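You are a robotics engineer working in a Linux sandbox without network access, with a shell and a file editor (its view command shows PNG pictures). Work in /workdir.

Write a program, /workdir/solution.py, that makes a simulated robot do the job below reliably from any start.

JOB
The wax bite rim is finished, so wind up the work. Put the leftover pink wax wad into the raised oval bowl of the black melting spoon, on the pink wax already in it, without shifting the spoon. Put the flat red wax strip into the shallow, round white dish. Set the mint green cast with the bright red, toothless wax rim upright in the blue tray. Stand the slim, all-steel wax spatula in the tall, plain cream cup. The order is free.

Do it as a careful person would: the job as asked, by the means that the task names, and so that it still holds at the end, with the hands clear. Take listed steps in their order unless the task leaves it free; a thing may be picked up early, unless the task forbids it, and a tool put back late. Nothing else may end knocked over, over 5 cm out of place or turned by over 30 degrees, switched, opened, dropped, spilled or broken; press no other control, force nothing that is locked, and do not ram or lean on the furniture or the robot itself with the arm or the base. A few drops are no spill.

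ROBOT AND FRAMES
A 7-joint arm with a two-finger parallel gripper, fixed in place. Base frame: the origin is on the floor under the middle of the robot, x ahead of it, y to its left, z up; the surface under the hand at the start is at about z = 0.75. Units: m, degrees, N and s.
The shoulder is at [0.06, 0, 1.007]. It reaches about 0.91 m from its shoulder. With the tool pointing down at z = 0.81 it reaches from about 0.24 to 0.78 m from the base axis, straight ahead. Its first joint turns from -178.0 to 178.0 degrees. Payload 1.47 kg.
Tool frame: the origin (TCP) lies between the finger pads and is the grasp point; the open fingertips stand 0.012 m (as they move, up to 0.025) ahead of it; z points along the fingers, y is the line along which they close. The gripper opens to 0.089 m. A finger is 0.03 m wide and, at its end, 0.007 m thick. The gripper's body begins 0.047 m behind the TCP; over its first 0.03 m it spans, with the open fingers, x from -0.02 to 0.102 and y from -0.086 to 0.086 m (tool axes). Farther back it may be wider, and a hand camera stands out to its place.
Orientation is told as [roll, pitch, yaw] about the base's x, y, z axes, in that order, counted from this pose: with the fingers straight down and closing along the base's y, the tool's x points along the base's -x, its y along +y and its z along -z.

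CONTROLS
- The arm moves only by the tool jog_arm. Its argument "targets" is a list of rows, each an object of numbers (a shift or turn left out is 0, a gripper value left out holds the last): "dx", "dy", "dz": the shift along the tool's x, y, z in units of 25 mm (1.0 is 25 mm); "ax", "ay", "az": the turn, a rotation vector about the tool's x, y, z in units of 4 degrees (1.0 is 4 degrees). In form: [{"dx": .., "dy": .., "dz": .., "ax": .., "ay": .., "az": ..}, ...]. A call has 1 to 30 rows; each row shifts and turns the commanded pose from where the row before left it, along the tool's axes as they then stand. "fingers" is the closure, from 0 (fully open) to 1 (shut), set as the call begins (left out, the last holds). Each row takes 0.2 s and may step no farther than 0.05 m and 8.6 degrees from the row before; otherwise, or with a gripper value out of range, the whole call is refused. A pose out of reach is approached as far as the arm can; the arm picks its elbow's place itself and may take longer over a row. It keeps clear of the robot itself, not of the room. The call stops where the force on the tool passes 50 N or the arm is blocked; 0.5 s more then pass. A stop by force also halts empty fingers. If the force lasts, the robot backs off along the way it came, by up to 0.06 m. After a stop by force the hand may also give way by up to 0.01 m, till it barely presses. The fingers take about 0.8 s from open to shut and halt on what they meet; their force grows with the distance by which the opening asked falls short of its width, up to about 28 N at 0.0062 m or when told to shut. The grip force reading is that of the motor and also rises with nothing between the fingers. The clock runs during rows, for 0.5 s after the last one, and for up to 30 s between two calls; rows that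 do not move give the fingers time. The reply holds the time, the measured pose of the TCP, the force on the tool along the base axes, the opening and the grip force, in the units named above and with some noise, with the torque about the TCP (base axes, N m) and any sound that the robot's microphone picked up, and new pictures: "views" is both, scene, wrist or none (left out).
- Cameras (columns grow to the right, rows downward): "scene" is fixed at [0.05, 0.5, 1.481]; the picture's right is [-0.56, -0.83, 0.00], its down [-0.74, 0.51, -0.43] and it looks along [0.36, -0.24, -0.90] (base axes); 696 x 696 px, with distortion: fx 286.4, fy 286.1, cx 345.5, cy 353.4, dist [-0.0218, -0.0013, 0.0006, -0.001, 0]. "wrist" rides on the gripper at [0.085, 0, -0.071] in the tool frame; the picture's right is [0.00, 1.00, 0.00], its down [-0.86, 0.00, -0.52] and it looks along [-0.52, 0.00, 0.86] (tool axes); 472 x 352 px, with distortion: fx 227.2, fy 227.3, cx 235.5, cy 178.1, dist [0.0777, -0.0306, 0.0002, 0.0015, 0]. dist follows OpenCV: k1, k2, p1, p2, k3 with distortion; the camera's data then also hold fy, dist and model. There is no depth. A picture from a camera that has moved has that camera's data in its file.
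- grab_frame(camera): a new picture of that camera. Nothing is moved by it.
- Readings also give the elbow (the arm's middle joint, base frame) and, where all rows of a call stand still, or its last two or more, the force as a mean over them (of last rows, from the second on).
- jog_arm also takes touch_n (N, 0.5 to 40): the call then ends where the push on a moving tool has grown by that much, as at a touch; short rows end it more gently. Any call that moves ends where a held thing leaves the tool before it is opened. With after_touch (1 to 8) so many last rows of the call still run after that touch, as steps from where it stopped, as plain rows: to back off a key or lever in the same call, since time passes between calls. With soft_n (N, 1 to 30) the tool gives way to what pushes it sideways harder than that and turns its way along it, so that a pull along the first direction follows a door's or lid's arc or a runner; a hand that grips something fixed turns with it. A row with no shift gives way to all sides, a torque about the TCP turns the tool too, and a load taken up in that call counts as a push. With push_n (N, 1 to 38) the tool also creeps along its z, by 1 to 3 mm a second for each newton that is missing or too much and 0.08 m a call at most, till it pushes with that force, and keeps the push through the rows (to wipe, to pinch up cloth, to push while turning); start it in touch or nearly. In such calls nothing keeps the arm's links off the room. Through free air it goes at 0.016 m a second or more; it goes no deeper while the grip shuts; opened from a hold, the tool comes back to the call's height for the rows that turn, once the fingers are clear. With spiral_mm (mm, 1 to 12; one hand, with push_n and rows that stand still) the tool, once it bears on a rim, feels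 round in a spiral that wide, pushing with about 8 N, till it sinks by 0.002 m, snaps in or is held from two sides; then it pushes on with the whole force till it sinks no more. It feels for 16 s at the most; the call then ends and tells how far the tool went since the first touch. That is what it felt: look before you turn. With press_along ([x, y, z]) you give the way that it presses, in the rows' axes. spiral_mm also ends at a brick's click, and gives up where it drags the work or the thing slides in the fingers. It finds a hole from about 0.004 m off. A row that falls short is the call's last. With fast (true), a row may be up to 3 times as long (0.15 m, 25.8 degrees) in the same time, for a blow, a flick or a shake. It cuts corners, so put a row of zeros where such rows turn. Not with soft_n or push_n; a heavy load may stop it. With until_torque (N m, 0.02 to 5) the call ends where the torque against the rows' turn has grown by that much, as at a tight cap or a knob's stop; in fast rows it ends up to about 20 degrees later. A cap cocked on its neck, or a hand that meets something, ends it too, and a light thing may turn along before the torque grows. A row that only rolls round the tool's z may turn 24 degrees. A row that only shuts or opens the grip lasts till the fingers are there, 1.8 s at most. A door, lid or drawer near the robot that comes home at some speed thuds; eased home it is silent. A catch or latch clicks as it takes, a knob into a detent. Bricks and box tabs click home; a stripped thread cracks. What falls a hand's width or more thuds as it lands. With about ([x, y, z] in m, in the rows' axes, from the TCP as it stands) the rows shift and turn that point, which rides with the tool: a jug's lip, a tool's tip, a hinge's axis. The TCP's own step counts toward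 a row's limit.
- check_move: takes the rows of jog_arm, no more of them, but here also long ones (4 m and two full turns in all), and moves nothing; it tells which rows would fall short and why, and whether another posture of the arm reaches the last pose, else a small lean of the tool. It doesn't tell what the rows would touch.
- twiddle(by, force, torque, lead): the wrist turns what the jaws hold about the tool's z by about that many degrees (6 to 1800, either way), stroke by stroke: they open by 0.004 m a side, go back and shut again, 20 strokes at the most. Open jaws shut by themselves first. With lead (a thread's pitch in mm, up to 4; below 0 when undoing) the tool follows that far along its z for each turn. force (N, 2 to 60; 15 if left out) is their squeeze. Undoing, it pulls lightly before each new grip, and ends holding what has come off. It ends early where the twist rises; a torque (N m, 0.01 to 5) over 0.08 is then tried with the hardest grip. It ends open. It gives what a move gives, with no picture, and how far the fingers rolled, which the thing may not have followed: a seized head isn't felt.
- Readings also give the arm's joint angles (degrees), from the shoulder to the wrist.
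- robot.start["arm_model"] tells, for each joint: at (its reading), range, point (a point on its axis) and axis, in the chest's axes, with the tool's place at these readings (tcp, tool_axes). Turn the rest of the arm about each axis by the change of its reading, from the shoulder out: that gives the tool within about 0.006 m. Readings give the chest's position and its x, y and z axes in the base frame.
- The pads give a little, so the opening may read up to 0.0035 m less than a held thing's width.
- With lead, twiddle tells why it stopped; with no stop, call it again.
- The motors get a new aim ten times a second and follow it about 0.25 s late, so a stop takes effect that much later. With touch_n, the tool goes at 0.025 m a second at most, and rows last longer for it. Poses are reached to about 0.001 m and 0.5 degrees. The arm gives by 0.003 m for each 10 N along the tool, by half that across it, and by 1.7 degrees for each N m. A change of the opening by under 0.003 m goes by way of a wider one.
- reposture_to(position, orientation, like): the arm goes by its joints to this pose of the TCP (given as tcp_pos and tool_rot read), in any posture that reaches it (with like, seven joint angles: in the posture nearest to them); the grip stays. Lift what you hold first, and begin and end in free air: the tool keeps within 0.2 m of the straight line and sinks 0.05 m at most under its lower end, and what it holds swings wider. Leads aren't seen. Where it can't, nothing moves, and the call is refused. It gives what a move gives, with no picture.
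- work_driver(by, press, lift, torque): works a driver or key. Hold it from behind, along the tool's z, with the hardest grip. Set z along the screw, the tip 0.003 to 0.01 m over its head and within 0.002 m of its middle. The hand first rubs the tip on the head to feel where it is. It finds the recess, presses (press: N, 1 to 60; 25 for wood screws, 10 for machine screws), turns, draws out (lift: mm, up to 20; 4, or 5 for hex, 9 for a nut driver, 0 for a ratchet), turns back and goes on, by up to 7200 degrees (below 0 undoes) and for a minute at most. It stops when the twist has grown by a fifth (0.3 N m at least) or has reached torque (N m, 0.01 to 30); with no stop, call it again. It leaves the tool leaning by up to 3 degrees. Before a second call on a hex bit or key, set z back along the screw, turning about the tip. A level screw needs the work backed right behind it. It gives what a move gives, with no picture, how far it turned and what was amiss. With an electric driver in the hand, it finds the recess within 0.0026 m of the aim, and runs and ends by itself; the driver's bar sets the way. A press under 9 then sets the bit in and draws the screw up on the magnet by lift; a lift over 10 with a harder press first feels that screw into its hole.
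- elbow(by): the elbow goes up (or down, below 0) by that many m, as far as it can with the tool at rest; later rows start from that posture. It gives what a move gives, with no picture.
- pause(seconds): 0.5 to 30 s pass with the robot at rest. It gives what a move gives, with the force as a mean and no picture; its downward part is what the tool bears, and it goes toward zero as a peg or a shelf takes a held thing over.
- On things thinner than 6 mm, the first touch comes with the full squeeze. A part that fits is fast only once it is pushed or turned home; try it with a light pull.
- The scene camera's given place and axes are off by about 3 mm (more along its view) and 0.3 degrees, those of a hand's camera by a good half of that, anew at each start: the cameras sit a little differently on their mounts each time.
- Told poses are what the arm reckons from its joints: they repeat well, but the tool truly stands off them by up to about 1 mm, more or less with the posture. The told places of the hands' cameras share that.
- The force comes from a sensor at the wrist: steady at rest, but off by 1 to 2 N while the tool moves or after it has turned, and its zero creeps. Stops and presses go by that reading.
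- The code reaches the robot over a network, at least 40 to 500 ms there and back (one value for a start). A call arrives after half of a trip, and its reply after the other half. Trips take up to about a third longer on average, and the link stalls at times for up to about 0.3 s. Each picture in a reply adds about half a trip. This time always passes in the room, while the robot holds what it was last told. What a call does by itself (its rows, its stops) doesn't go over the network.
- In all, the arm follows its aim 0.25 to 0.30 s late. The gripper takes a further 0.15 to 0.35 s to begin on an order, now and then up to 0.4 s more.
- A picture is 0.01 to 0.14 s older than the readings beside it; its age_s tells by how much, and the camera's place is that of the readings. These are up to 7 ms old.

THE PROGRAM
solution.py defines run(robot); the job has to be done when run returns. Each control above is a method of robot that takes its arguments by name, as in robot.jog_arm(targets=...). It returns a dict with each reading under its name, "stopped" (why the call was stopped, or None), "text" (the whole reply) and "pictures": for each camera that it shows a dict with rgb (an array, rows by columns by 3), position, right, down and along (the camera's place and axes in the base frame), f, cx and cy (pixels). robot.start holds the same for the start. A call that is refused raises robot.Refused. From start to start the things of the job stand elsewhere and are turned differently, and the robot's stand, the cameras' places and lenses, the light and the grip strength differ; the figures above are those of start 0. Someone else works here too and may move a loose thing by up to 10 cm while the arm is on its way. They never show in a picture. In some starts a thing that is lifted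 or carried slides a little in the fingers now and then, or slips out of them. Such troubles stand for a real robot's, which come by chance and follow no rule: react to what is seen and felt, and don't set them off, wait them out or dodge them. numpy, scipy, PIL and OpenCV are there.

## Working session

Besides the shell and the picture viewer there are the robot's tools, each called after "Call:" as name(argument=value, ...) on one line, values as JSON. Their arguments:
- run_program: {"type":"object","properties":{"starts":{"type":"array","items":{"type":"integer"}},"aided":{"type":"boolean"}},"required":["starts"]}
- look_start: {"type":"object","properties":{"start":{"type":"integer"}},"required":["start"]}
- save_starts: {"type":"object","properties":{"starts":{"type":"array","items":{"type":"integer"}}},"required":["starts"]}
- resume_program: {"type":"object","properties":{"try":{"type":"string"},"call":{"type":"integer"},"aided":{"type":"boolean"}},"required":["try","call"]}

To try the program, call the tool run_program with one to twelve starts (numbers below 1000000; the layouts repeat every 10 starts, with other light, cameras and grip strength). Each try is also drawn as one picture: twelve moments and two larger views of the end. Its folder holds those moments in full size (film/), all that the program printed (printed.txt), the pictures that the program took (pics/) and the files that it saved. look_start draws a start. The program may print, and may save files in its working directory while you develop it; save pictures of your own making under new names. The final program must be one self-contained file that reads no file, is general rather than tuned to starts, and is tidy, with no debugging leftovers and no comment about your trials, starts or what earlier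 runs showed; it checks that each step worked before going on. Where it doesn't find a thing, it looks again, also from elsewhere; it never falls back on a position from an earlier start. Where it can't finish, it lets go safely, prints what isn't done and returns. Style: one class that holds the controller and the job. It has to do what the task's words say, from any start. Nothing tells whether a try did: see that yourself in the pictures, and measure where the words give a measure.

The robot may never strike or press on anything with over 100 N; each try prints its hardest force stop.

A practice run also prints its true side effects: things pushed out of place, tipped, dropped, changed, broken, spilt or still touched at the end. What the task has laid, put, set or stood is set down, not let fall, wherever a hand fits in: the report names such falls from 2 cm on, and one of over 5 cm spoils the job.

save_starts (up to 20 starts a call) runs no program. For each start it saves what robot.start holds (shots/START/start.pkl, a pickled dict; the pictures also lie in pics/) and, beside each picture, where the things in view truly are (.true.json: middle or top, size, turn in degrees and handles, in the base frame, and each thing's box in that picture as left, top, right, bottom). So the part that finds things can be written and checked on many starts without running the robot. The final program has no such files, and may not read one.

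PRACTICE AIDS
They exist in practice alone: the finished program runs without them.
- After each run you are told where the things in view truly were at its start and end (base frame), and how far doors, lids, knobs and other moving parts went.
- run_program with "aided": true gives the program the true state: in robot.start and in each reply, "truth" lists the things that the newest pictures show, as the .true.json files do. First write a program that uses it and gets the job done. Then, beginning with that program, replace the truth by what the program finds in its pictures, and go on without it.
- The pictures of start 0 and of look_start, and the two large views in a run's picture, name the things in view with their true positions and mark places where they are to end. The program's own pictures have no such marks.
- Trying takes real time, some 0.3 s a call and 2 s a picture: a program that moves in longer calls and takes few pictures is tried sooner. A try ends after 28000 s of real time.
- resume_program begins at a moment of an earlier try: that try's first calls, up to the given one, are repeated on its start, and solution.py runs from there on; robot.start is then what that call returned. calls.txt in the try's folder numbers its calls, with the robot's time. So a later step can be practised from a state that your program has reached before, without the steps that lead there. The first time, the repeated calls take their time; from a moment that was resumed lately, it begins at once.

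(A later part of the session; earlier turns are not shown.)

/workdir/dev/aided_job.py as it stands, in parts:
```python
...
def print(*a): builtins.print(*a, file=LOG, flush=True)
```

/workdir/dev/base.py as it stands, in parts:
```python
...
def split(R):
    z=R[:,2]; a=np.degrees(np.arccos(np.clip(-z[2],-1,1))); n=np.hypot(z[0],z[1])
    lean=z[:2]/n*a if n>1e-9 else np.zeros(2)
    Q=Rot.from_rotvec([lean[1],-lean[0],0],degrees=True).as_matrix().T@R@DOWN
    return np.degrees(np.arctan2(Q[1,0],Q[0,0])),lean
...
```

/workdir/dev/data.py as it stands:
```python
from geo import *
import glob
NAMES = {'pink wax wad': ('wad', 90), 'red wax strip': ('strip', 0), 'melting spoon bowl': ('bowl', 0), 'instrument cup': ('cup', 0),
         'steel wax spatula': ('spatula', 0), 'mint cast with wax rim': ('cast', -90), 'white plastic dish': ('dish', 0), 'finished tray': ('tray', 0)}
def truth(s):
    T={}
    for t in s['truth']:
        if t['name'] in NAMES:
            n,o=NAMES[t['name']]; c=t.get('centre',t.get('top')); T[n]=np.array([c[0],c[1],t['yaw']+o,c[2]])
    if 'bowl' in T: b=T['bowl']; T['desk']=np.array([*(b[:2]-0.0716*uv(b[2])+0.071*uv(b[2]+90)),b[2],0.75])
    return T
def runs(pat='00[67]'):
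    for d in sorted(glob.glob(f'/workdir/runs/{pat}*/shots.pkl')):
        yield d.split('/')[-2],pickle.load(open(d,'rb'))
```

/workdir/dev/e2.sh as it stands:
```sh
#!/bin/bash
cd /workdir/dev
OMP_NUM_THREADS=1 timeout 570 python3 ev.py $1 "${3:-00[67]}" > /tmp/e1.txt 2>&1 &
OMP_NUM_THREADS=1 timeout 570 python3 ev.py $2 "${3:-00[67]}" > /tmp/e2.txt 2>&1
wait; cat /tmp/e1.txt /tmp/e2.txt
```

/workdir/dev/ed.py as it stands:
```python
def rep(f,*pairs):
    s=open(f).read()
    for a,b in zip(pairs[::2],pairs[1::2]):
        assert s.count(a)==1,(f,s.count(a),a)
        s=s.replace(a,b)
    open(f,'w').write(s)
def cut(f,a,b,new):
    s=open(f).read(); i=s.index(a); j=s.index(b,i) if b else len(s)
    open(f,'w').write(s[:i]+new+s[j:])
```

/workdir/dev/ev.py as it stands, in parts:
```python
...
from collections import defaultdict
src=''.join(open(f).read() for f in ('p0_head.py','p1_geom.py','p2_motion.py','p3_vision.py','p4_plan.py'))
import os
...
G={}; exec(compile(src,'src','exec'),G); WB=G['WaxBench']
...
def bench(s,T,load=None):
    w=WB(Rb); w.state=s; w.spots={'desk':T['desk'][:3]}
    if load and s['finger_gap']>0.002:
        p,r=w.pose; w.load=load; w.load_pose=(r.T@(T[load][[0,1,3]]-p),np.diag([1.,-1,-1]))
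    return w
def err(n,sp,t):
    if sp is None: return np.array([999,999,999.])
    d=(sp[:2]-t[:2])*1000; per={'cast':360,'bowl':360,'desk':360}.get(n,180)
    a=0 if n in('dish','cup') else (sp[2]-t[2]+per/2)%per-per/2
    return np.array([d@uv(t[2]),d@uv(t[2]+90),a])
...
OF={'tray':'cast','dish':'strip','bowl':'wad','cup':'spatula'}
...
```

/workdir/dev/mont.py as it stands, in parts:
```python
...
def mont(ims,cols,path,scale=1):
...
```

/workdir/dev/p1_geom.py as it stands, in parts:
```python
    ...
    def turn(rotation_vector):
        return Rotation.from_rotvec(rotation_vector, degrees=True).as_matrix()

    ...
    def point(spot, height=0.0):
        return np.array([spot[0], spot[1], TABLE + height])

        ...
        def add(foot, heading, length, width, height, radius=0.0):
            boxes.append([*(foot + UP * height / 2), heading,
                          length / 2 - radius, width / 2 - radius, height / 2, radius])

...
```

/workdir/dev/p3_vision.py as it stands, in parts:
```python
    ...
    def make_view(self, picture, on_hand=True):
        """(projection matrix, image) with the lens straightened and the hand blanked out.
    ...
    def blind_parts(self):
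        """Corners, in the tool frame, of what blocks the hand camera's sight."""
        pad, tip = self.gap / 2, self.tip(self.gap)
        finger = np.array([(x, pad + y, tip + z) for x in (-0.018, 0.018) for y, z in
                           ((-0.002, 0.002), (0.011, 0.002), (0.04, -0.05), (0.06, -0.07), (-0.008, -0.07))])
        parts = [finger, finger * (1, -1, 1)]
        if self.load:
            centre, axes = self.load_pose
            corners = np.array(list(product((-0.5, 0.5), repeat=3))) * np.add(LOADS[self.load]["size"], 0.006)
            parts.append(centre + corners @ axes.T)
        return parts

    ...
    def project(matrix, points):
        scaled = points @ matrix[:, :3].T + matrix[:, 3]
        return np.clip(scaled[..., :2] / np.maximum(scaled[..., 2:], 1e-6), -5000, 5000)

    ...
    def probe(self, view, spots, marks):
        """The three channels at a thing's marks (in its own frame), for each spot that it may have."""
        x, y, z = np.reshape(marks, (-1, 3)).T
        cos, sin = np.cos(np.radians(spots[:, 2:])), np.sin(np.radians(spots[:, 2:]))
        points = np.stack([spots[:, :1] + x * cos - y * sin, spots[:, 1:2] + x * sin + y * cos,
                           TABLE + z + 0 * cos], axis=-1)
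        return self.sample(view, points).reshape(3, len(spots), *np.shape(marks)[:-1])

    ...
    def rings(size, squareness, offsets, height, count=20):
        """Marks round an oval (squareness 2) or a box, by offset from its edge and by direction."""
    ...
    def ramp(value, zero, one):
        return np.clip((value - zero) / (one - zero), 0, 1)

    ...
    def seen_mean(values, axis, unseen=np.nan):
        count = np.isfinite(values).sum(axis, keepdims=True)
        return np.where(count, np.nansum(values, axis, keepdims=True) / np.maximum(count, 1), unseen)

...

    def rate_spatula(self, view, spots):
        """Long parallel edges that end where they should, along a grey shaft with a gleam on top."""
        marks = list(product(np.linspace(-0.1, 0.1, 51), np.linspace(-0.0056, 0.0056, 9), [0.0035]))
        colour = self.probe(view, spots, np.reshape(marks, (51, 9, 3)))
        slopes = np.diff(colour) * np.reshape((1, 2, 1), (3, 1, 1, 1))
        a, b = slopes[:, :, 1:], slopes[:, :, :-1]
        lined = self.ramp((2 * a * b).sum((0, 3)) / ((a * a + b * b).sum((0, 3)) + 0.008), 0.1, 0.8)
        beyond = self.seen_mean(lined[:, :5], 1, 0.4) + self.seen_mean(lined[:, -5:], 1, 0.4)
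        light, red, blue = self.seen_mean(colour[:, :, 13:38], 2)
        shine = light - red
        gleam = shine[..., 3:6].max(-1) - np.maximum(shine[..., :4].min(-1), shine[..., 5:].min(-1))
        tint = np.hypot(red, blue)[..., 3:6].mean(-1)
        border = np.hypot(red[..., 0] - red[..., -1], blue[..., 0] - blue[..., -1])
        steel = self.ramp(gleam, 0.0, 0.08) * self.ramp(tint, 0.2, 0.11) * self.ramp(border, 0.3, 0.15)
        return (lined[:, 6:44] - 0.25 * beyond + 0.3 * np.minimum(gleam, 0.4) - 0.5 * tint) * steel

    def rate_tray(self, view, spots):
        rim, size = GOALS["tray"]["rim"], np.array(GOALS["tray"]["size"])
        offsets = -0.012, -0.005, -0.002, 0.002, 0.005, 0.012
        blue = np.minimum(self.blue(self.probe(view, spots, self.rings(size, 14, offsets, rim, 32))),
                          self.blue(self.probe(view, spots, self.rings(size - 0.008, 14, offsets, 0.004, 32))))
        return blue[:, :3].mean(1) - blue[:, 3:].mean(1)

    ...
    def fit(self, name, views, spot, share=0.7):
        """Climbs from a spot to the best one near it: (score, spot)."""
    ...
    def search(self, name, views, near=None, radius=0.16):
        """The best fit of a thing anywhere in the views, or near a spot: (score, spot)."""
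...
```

View /tmp/ev_spatula.png

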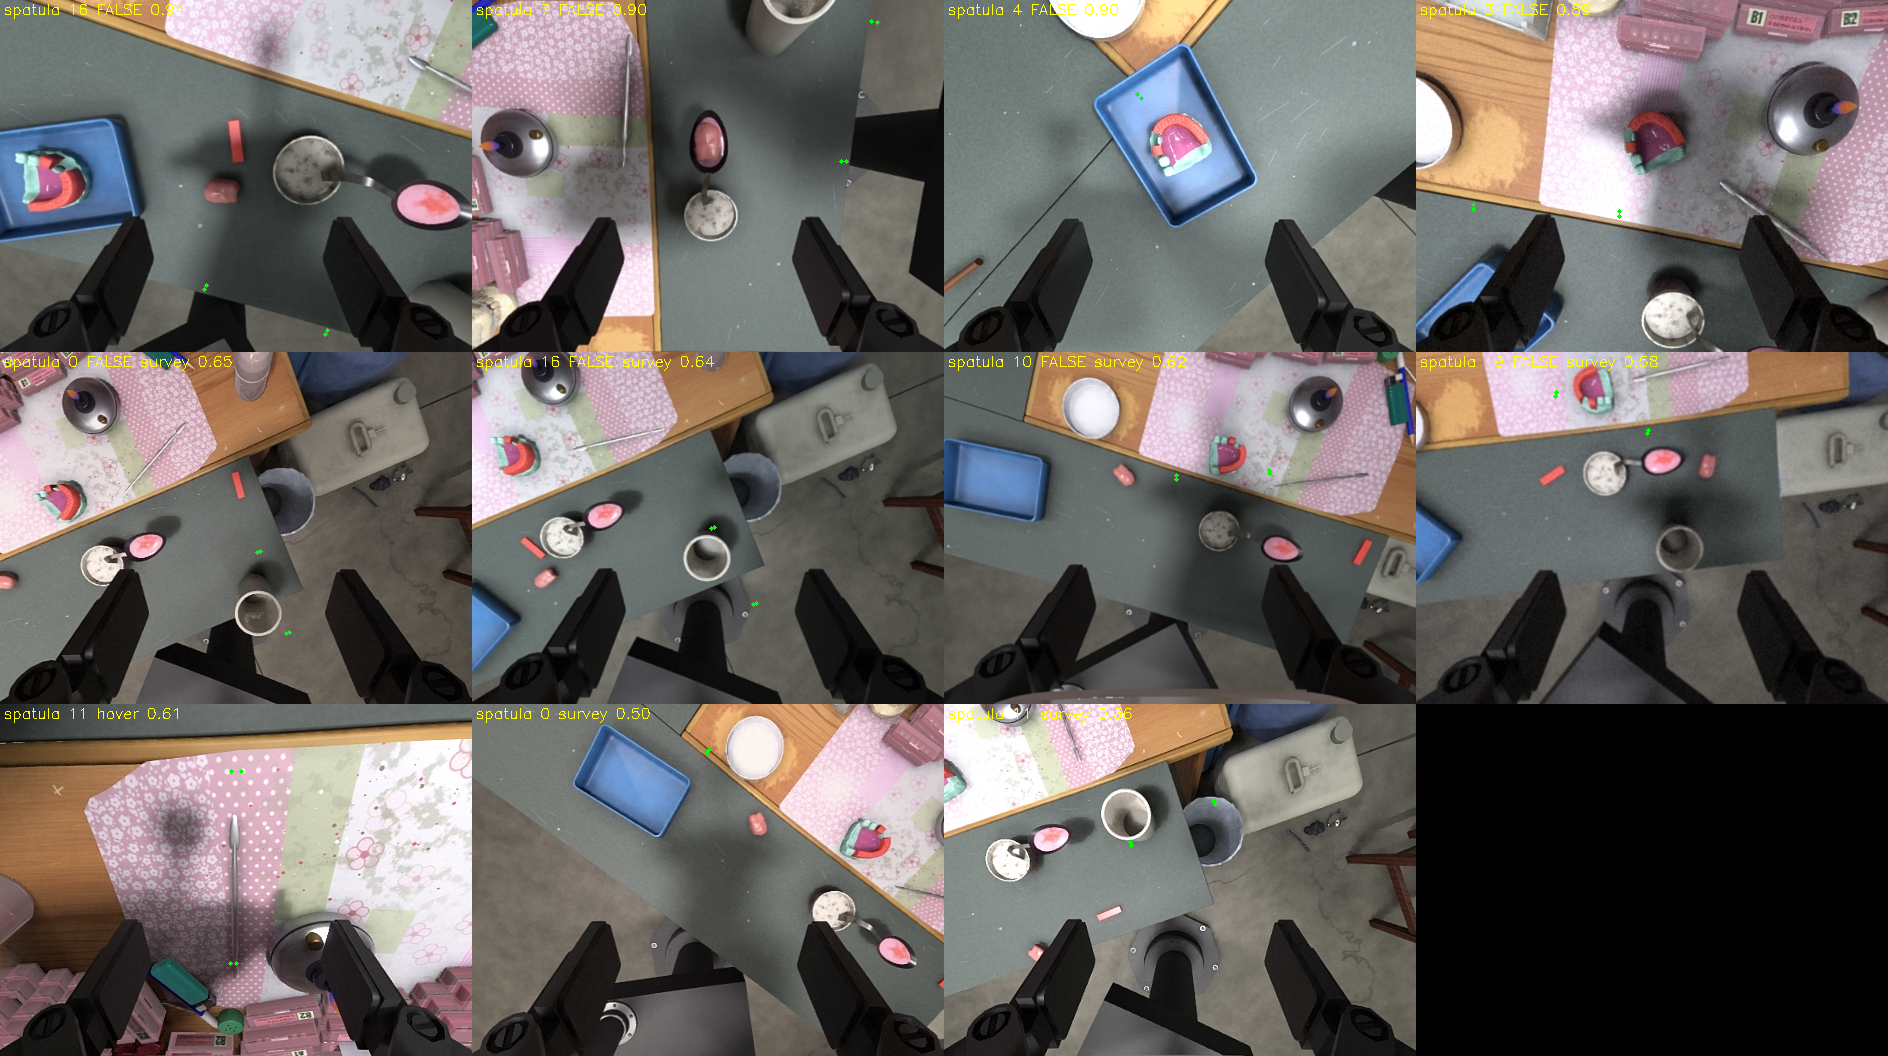

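```bash
cd /workdir/dev && python3 - <<'E'
from ed import *
cut('p3_vision.py','    def rate_spatula','    def rate_tray','''    def rate_spatula(self, view, spots):
        """Long parallel edges that end where they should, along a grey shaft with a gleam on top."""
        marks = list(product(np.linspace(-0.1, 0.1, 101), np.linspace(-0.0056, 0.0056, 9), [0.0035]))
        colour = self.probe(view, spots, np.reshape(marks, (101, 9, 3)))
        slopes = np.diff(colour)
        slopes[1] *= 2
        a = slopes[:, :, 2::2]
        alike = [(2 * a * b).sum((0, 3)) / ((a * a + b * b).sum((0, 3)) + 0.008)
                 for b in (slopes[:, :, 1::2], slopes[:, :, :-1:2])]
        lined = self.ramp(np.minimum(*alike), 0.1, 0.8)
        beyond = self.seen_mean(lined[:, :5], 1, 0.4) + self.seen_mean(lined[:, -5:], 1, 0.4)
        light, red, blue = colour[:, :, 24:76].reshape(3, len(spots), 4, 13, 9).mean(3)
        shine = light - red
        gleam = shine[..., 3:6].max(-1) - np.maximum(shine[..., :4].min(-1), shine[..., 5:].min(-1))
        tint = np.hypot(red, blue)[..., 3:6].mean(-1)
        border = np.hypot(red[..., 0] - red[..., -1], blue[..., 0] - blue[..., -1])
        steel = self.ramp(gleam, 0.0, 0.06) * self.ramp(tint, 0.24, 0.14) * self.ramp(border, 0.3, 0.15)
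        polish = self.seen_mean(0.3 * np.minimum(gleam, 0.3) - 0.5 * tint, 1)
        return (lined[:, 6:44] - 0.25 * beyond + polish) * self.ramp(self.seen_mean(steel, 1), 0.1, 0.9)

''')
E
./e2.sh spatula desk
```

```text
spatula FALSE         top [('8', 0.81, [-145, 132]), ('18', 0.77, [-143, 132]), ('3', 0.68, [332, -64])]
spatula FALSE survey  top [('0', 0.46, [46, -287]), ('9', 0.42, [725, 297]), ('19', 0.4, [723, 308])]
spatula at      12 score [0.91 0.99] 10 mean [ 1.3  0.3 -1.3] max [13.   2.   3.8] t 0.0
spatula hover   14 score [0.73 0.99] 11 mean [ 1.9  0.4 -0.1] max [10.   2.5  2.6] t 0.0
spatula look    14 score [0.91 0.97] 6 mean [ 1.   0.5 -0.9] max [6.7 2.9 2.7] t 0.1
spatula survey  14 score [0.22 0.75] 11 mean [14.9 -7.2  5.7] max [191.1  99.2  78.2] t 2.1
desk    scene   14 score [0.68 0.77] 4 mean [0.4 3.8 0. ] max [14.8 21.3  1. ] t 0.3
desk    survey  14 score [0.79 0.86] 2 mean [5.  4.9 0. ] max [14.9  8.3  0. ] t 0.0
```

View /tmp/ev_spatula.png

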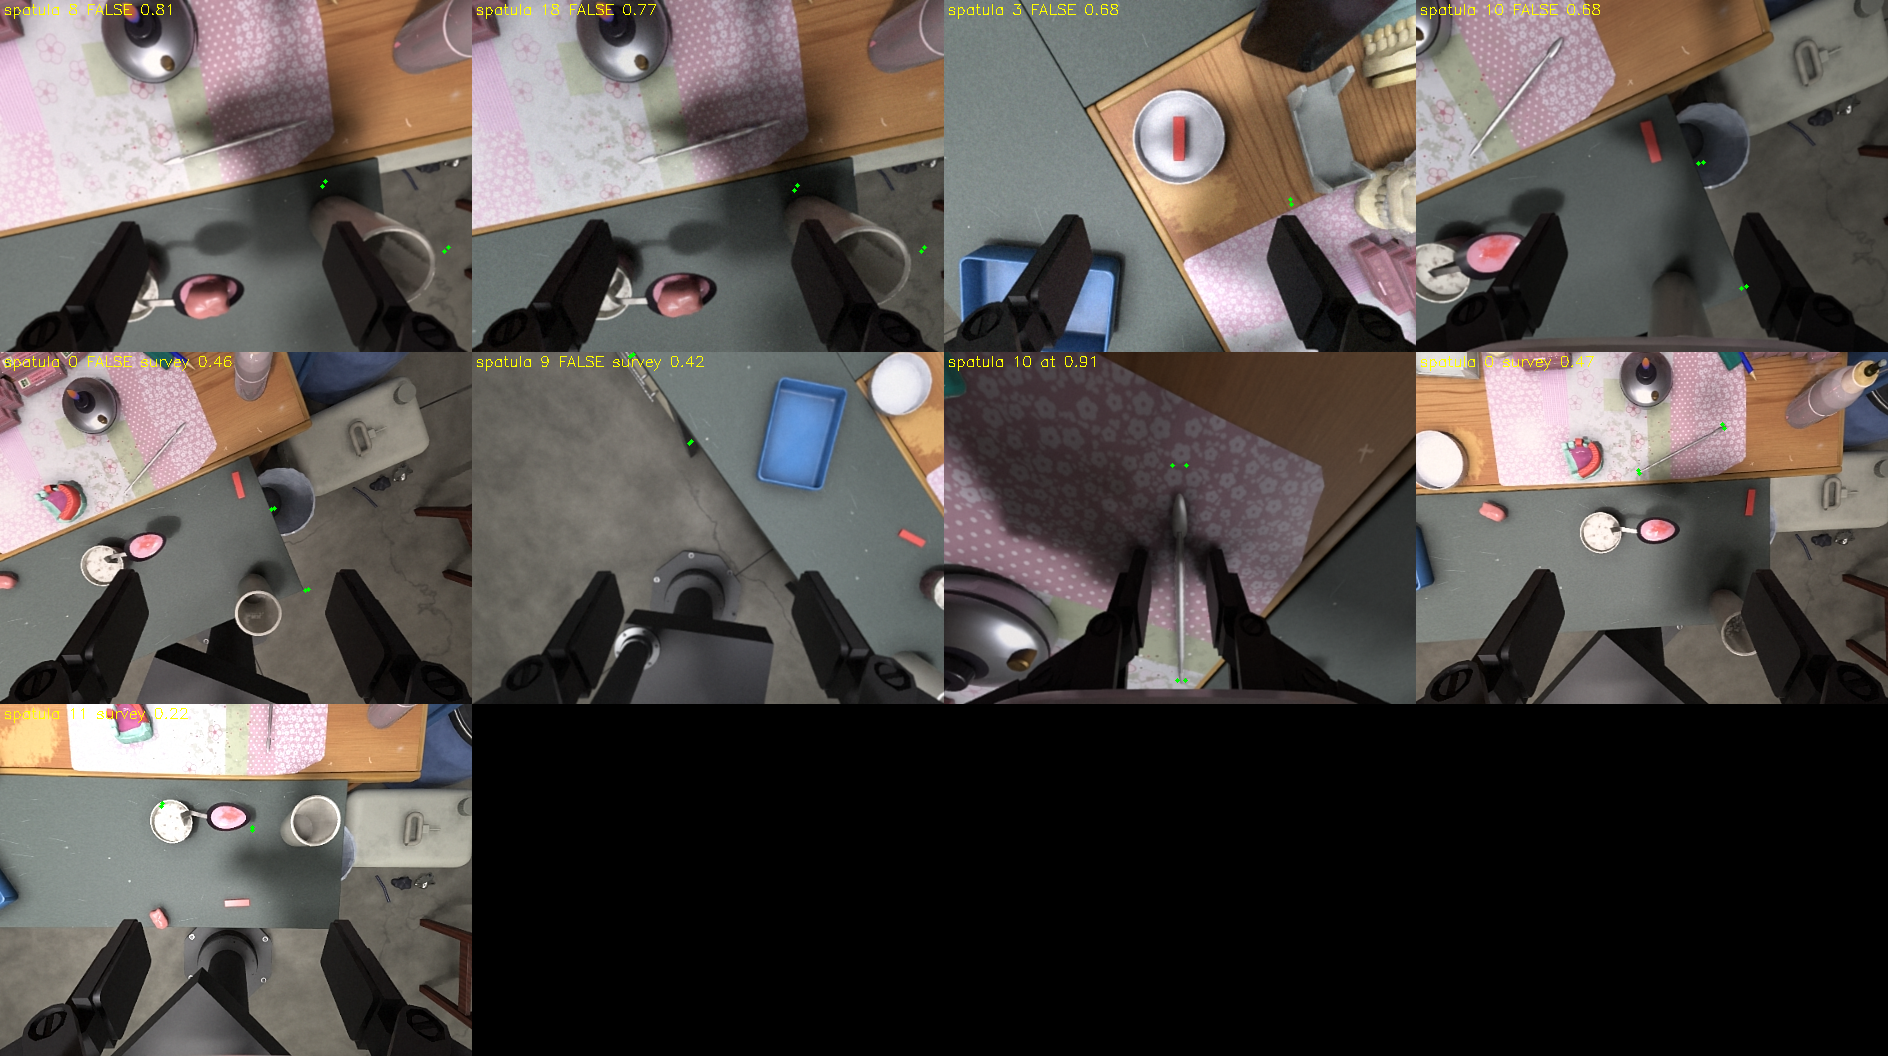

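```bash
cd /workdir/dev && cat > mk.py <<'E'
from ev import *
I=[]
for run,S in runs('007_start[2-4]'):
    T=truth(S[0][1])
    for tag,s in S:
        T={**T,**truth(s)}
        if tag in('over cup','down cup','goal bowl','over bowl'):
            n=tag.split()[1]
            w=bench(s,T,OF[n]); v=w.make_view(s['pictures']['wrist'])
            im=(255*(s['pictures']['wrist']['rgb']/255.)**.7).astype(np.uint8)
            m=np.isnan(v[1][...,0]).astype(np.uint8); im[m-cv2.erode(m,None)>0]=(255,255,0)
            for p in w.project(v[0],w.rings(G['GOALS'][n]['size'],2,(0,),G['GOALS'][n]['rim'],24)[0]@w.turn([0,0,T[n][2]]).T+w.point(T[n])): cv2.circle(im,tuple(p.astype(int).tolist()),1,(0,255,0),-1)
            I.append(im)
mont(I,4,'/tmp/a.png')
E
python3 mk.py
```

```text
(no output)
```

View /tmp/a.png

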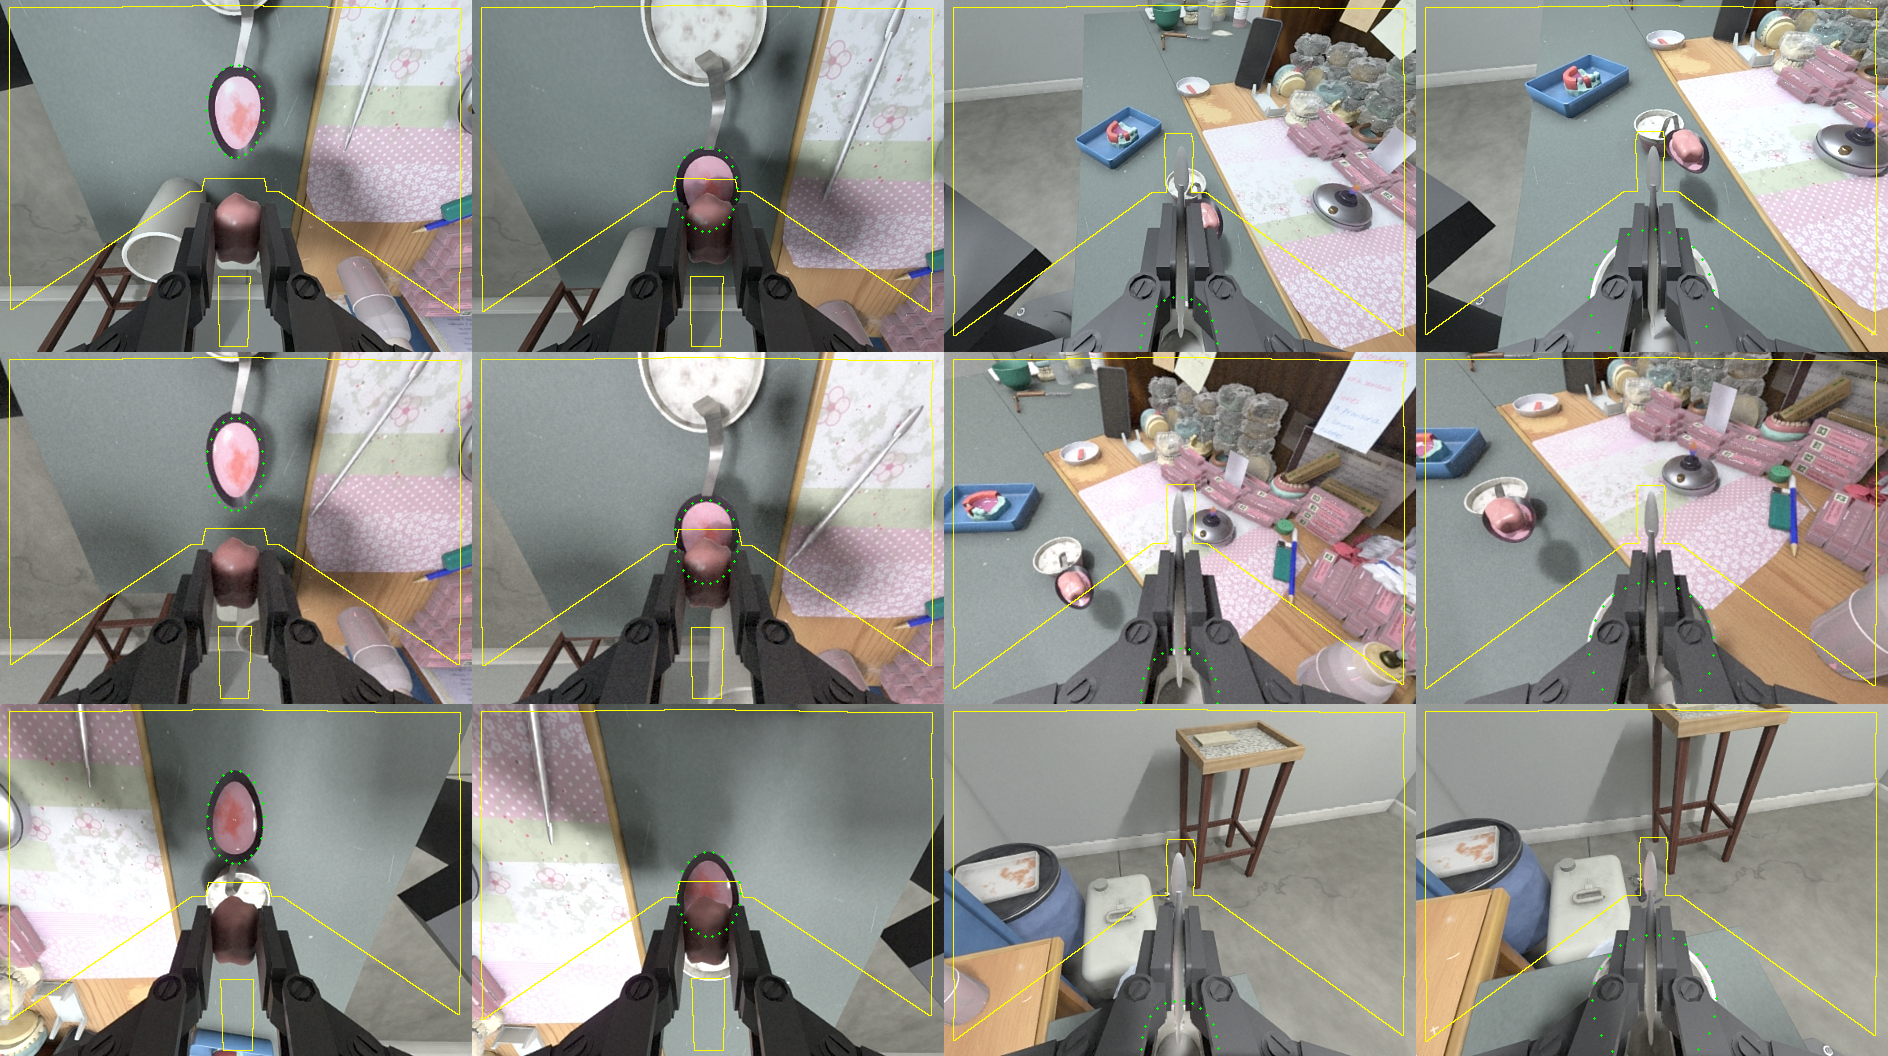

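```bash
cd /workdir/dev && python3 - <<'E'
from ed import *
cut('p3_vision.py','        finger = np.array([(x, pad + y','        if self.load:\n            centre, axes','''        knuckle = [(pad - 0.002, tip - 0.048), (pad + 0.026, tip - 0.048)]
        outlines = (knuckle + [(pad - 0.002, tip + 0.002), (pad + 0.01, tip + 0.002)],
                    knuckle + [(0.003, -0.05), (0.07 + 0.4 * pad, -0.05)])
        parts = [np.array([(x, side * y, z) for x in (-0.018, 0.018) for y, z in outline])
                 for outline in outlines for side in (-1, 1)]
''')
E
cat > mk.py <<'E'
from ev import *
I=[]
for run,S in runs('007_start1[0689]'):
    T=truth(S[0][1]); seen=set()
    for tag,s in S:
        T={**T,**truth(s)}
        if tag in('hover cast','down tray','at strip','down dish') and tag not in seen:
            n=tag.split()[1]; seen.add(tag)
            w=bench(s,T,OF.get(n)); v=w.make_view(s['pictures']['wrist']); u=w.make_view(s['pictures']['wrist'],False)
            im=np.dstack([np.nan_to_num((u[1][...,0]-2.5)*83).clip(0,255).astype(np.uint8)]*3)
            m=np.isnan(v[1][...,0]).astype(np.uint8); im[m-cv2.erode(m,None)>0]=(255,255,0)
            I.append(im)
mont(I,4,'/tmp/a.png',.8)
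for run,S in runs():
    T=truth(S[0][1])
    for tag,s in S:
        if 'scene' in s['pictures']:
            w=bench(s,T); v=w.make_view(s['pictures']['scene'],False)
            a=w.fit('cup',[v],T['cup'][:3]); b=w.search('cup',[v],T['cup'],.12)
            print(run,tag,round(a[0],2),err('cup',a[1],T['cup']).round(),round(b[0],2),err('cup',b[1],T['cup']).round())
E
python3 mk.py
```

```text
006_start0 start 0.93 [6. 8. 0.] 0.93 [7. 8. 0.]
006_start0 over cup 0.75 [8. 8. 0.] 0.76 [8. 7. 0.]
006_start11 start 0.9 [2. 5. 0.] 0.9 [2. 5. 0.]
006_start11 over cup 0.89 [1. 6. 0.] 0.89 [1. 6. 0.]
007_start10 start 0.93 [-5.  2.  0.] 0.94 [-5.  2.  0.]
007_start10 over cup 0.88 [-4.  2.  0.] 0.88 [-4.  2.  0.]
007_start16 start 0.95 [1. 5. 0.] 0.95 [1. 5. 0.]
007_start16 over cup 0.93 [1. 7. 0.] 0.92 [1. 6. 0.]
007_start18 start 0.82 [ 6. 11.  0.] 0.83 [ 5. 11.  0.]
007_start18 over cup 0.0 [0. 0. 0.] 0.82 [ 7. 12.  0.]
007_start19 start 0.88 [ 9. -9.  0.] 0.87 [ 8. -9.  0.]
007_start19 over cup 0.79 [ 8. -9.  0.] 0.79 [ 8. -9.  0.]
007_start2 start 0.94 [ 4. -1.  0.] 0.94 [ 4. -0.  0.]
007_start2 over cup 0.86 [ 4. -2.  0.] 0.87 [ 4. -1.  0.]
007_start3 start 0.71 [-3. 12.  0.] 0.7 [-3. 12.  0.]
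007_start3 over cup 0.89 [-4. 12.  0.] 0.89 [-4. 12.  0.]
007_start4 start 0.69 [-0.  4.  0.] 0.69 [0. 4. 0.]
007_start4 over cup 0.72 [-1.  3.  0.] 0.73 [-1.  2.  0.]
007_start5 start 0.98 [6. 1. 0.] 0.98 [6. 0. 0.]
007_start5 over cup 0.91 [6. 0. 0.] 0.91 [7. 1. 0.]
007_start6 start 0.91 [3. 2. 0.] 0.91 [3. 2. 0.]
007_start6 over cup 0.78 [4. 2. 0.] 0.78 [4. 1. 0.]
007_start7 start 0.96 [10. -4.  0.] 0.96 [ 9. -4.  0.]
007_start7 over cup 0.0 [0. 0. 0.] 0.92 [10. -5.  0.]
007_start8 start 0.76 [3. 2. 0.] 0.76 [2. 2. 0.]
007_start8 over cup 0.93 [3. 2. 0.] 0.93 [2. 2. 0.]
007_start9 start 0.97 [-2.  2.  0.] 0.98 [-2.  2.  0.]
007_start9 over cup 0.0 [0. 0. 0.] 0.48 [ 87. -88.   0.]
```

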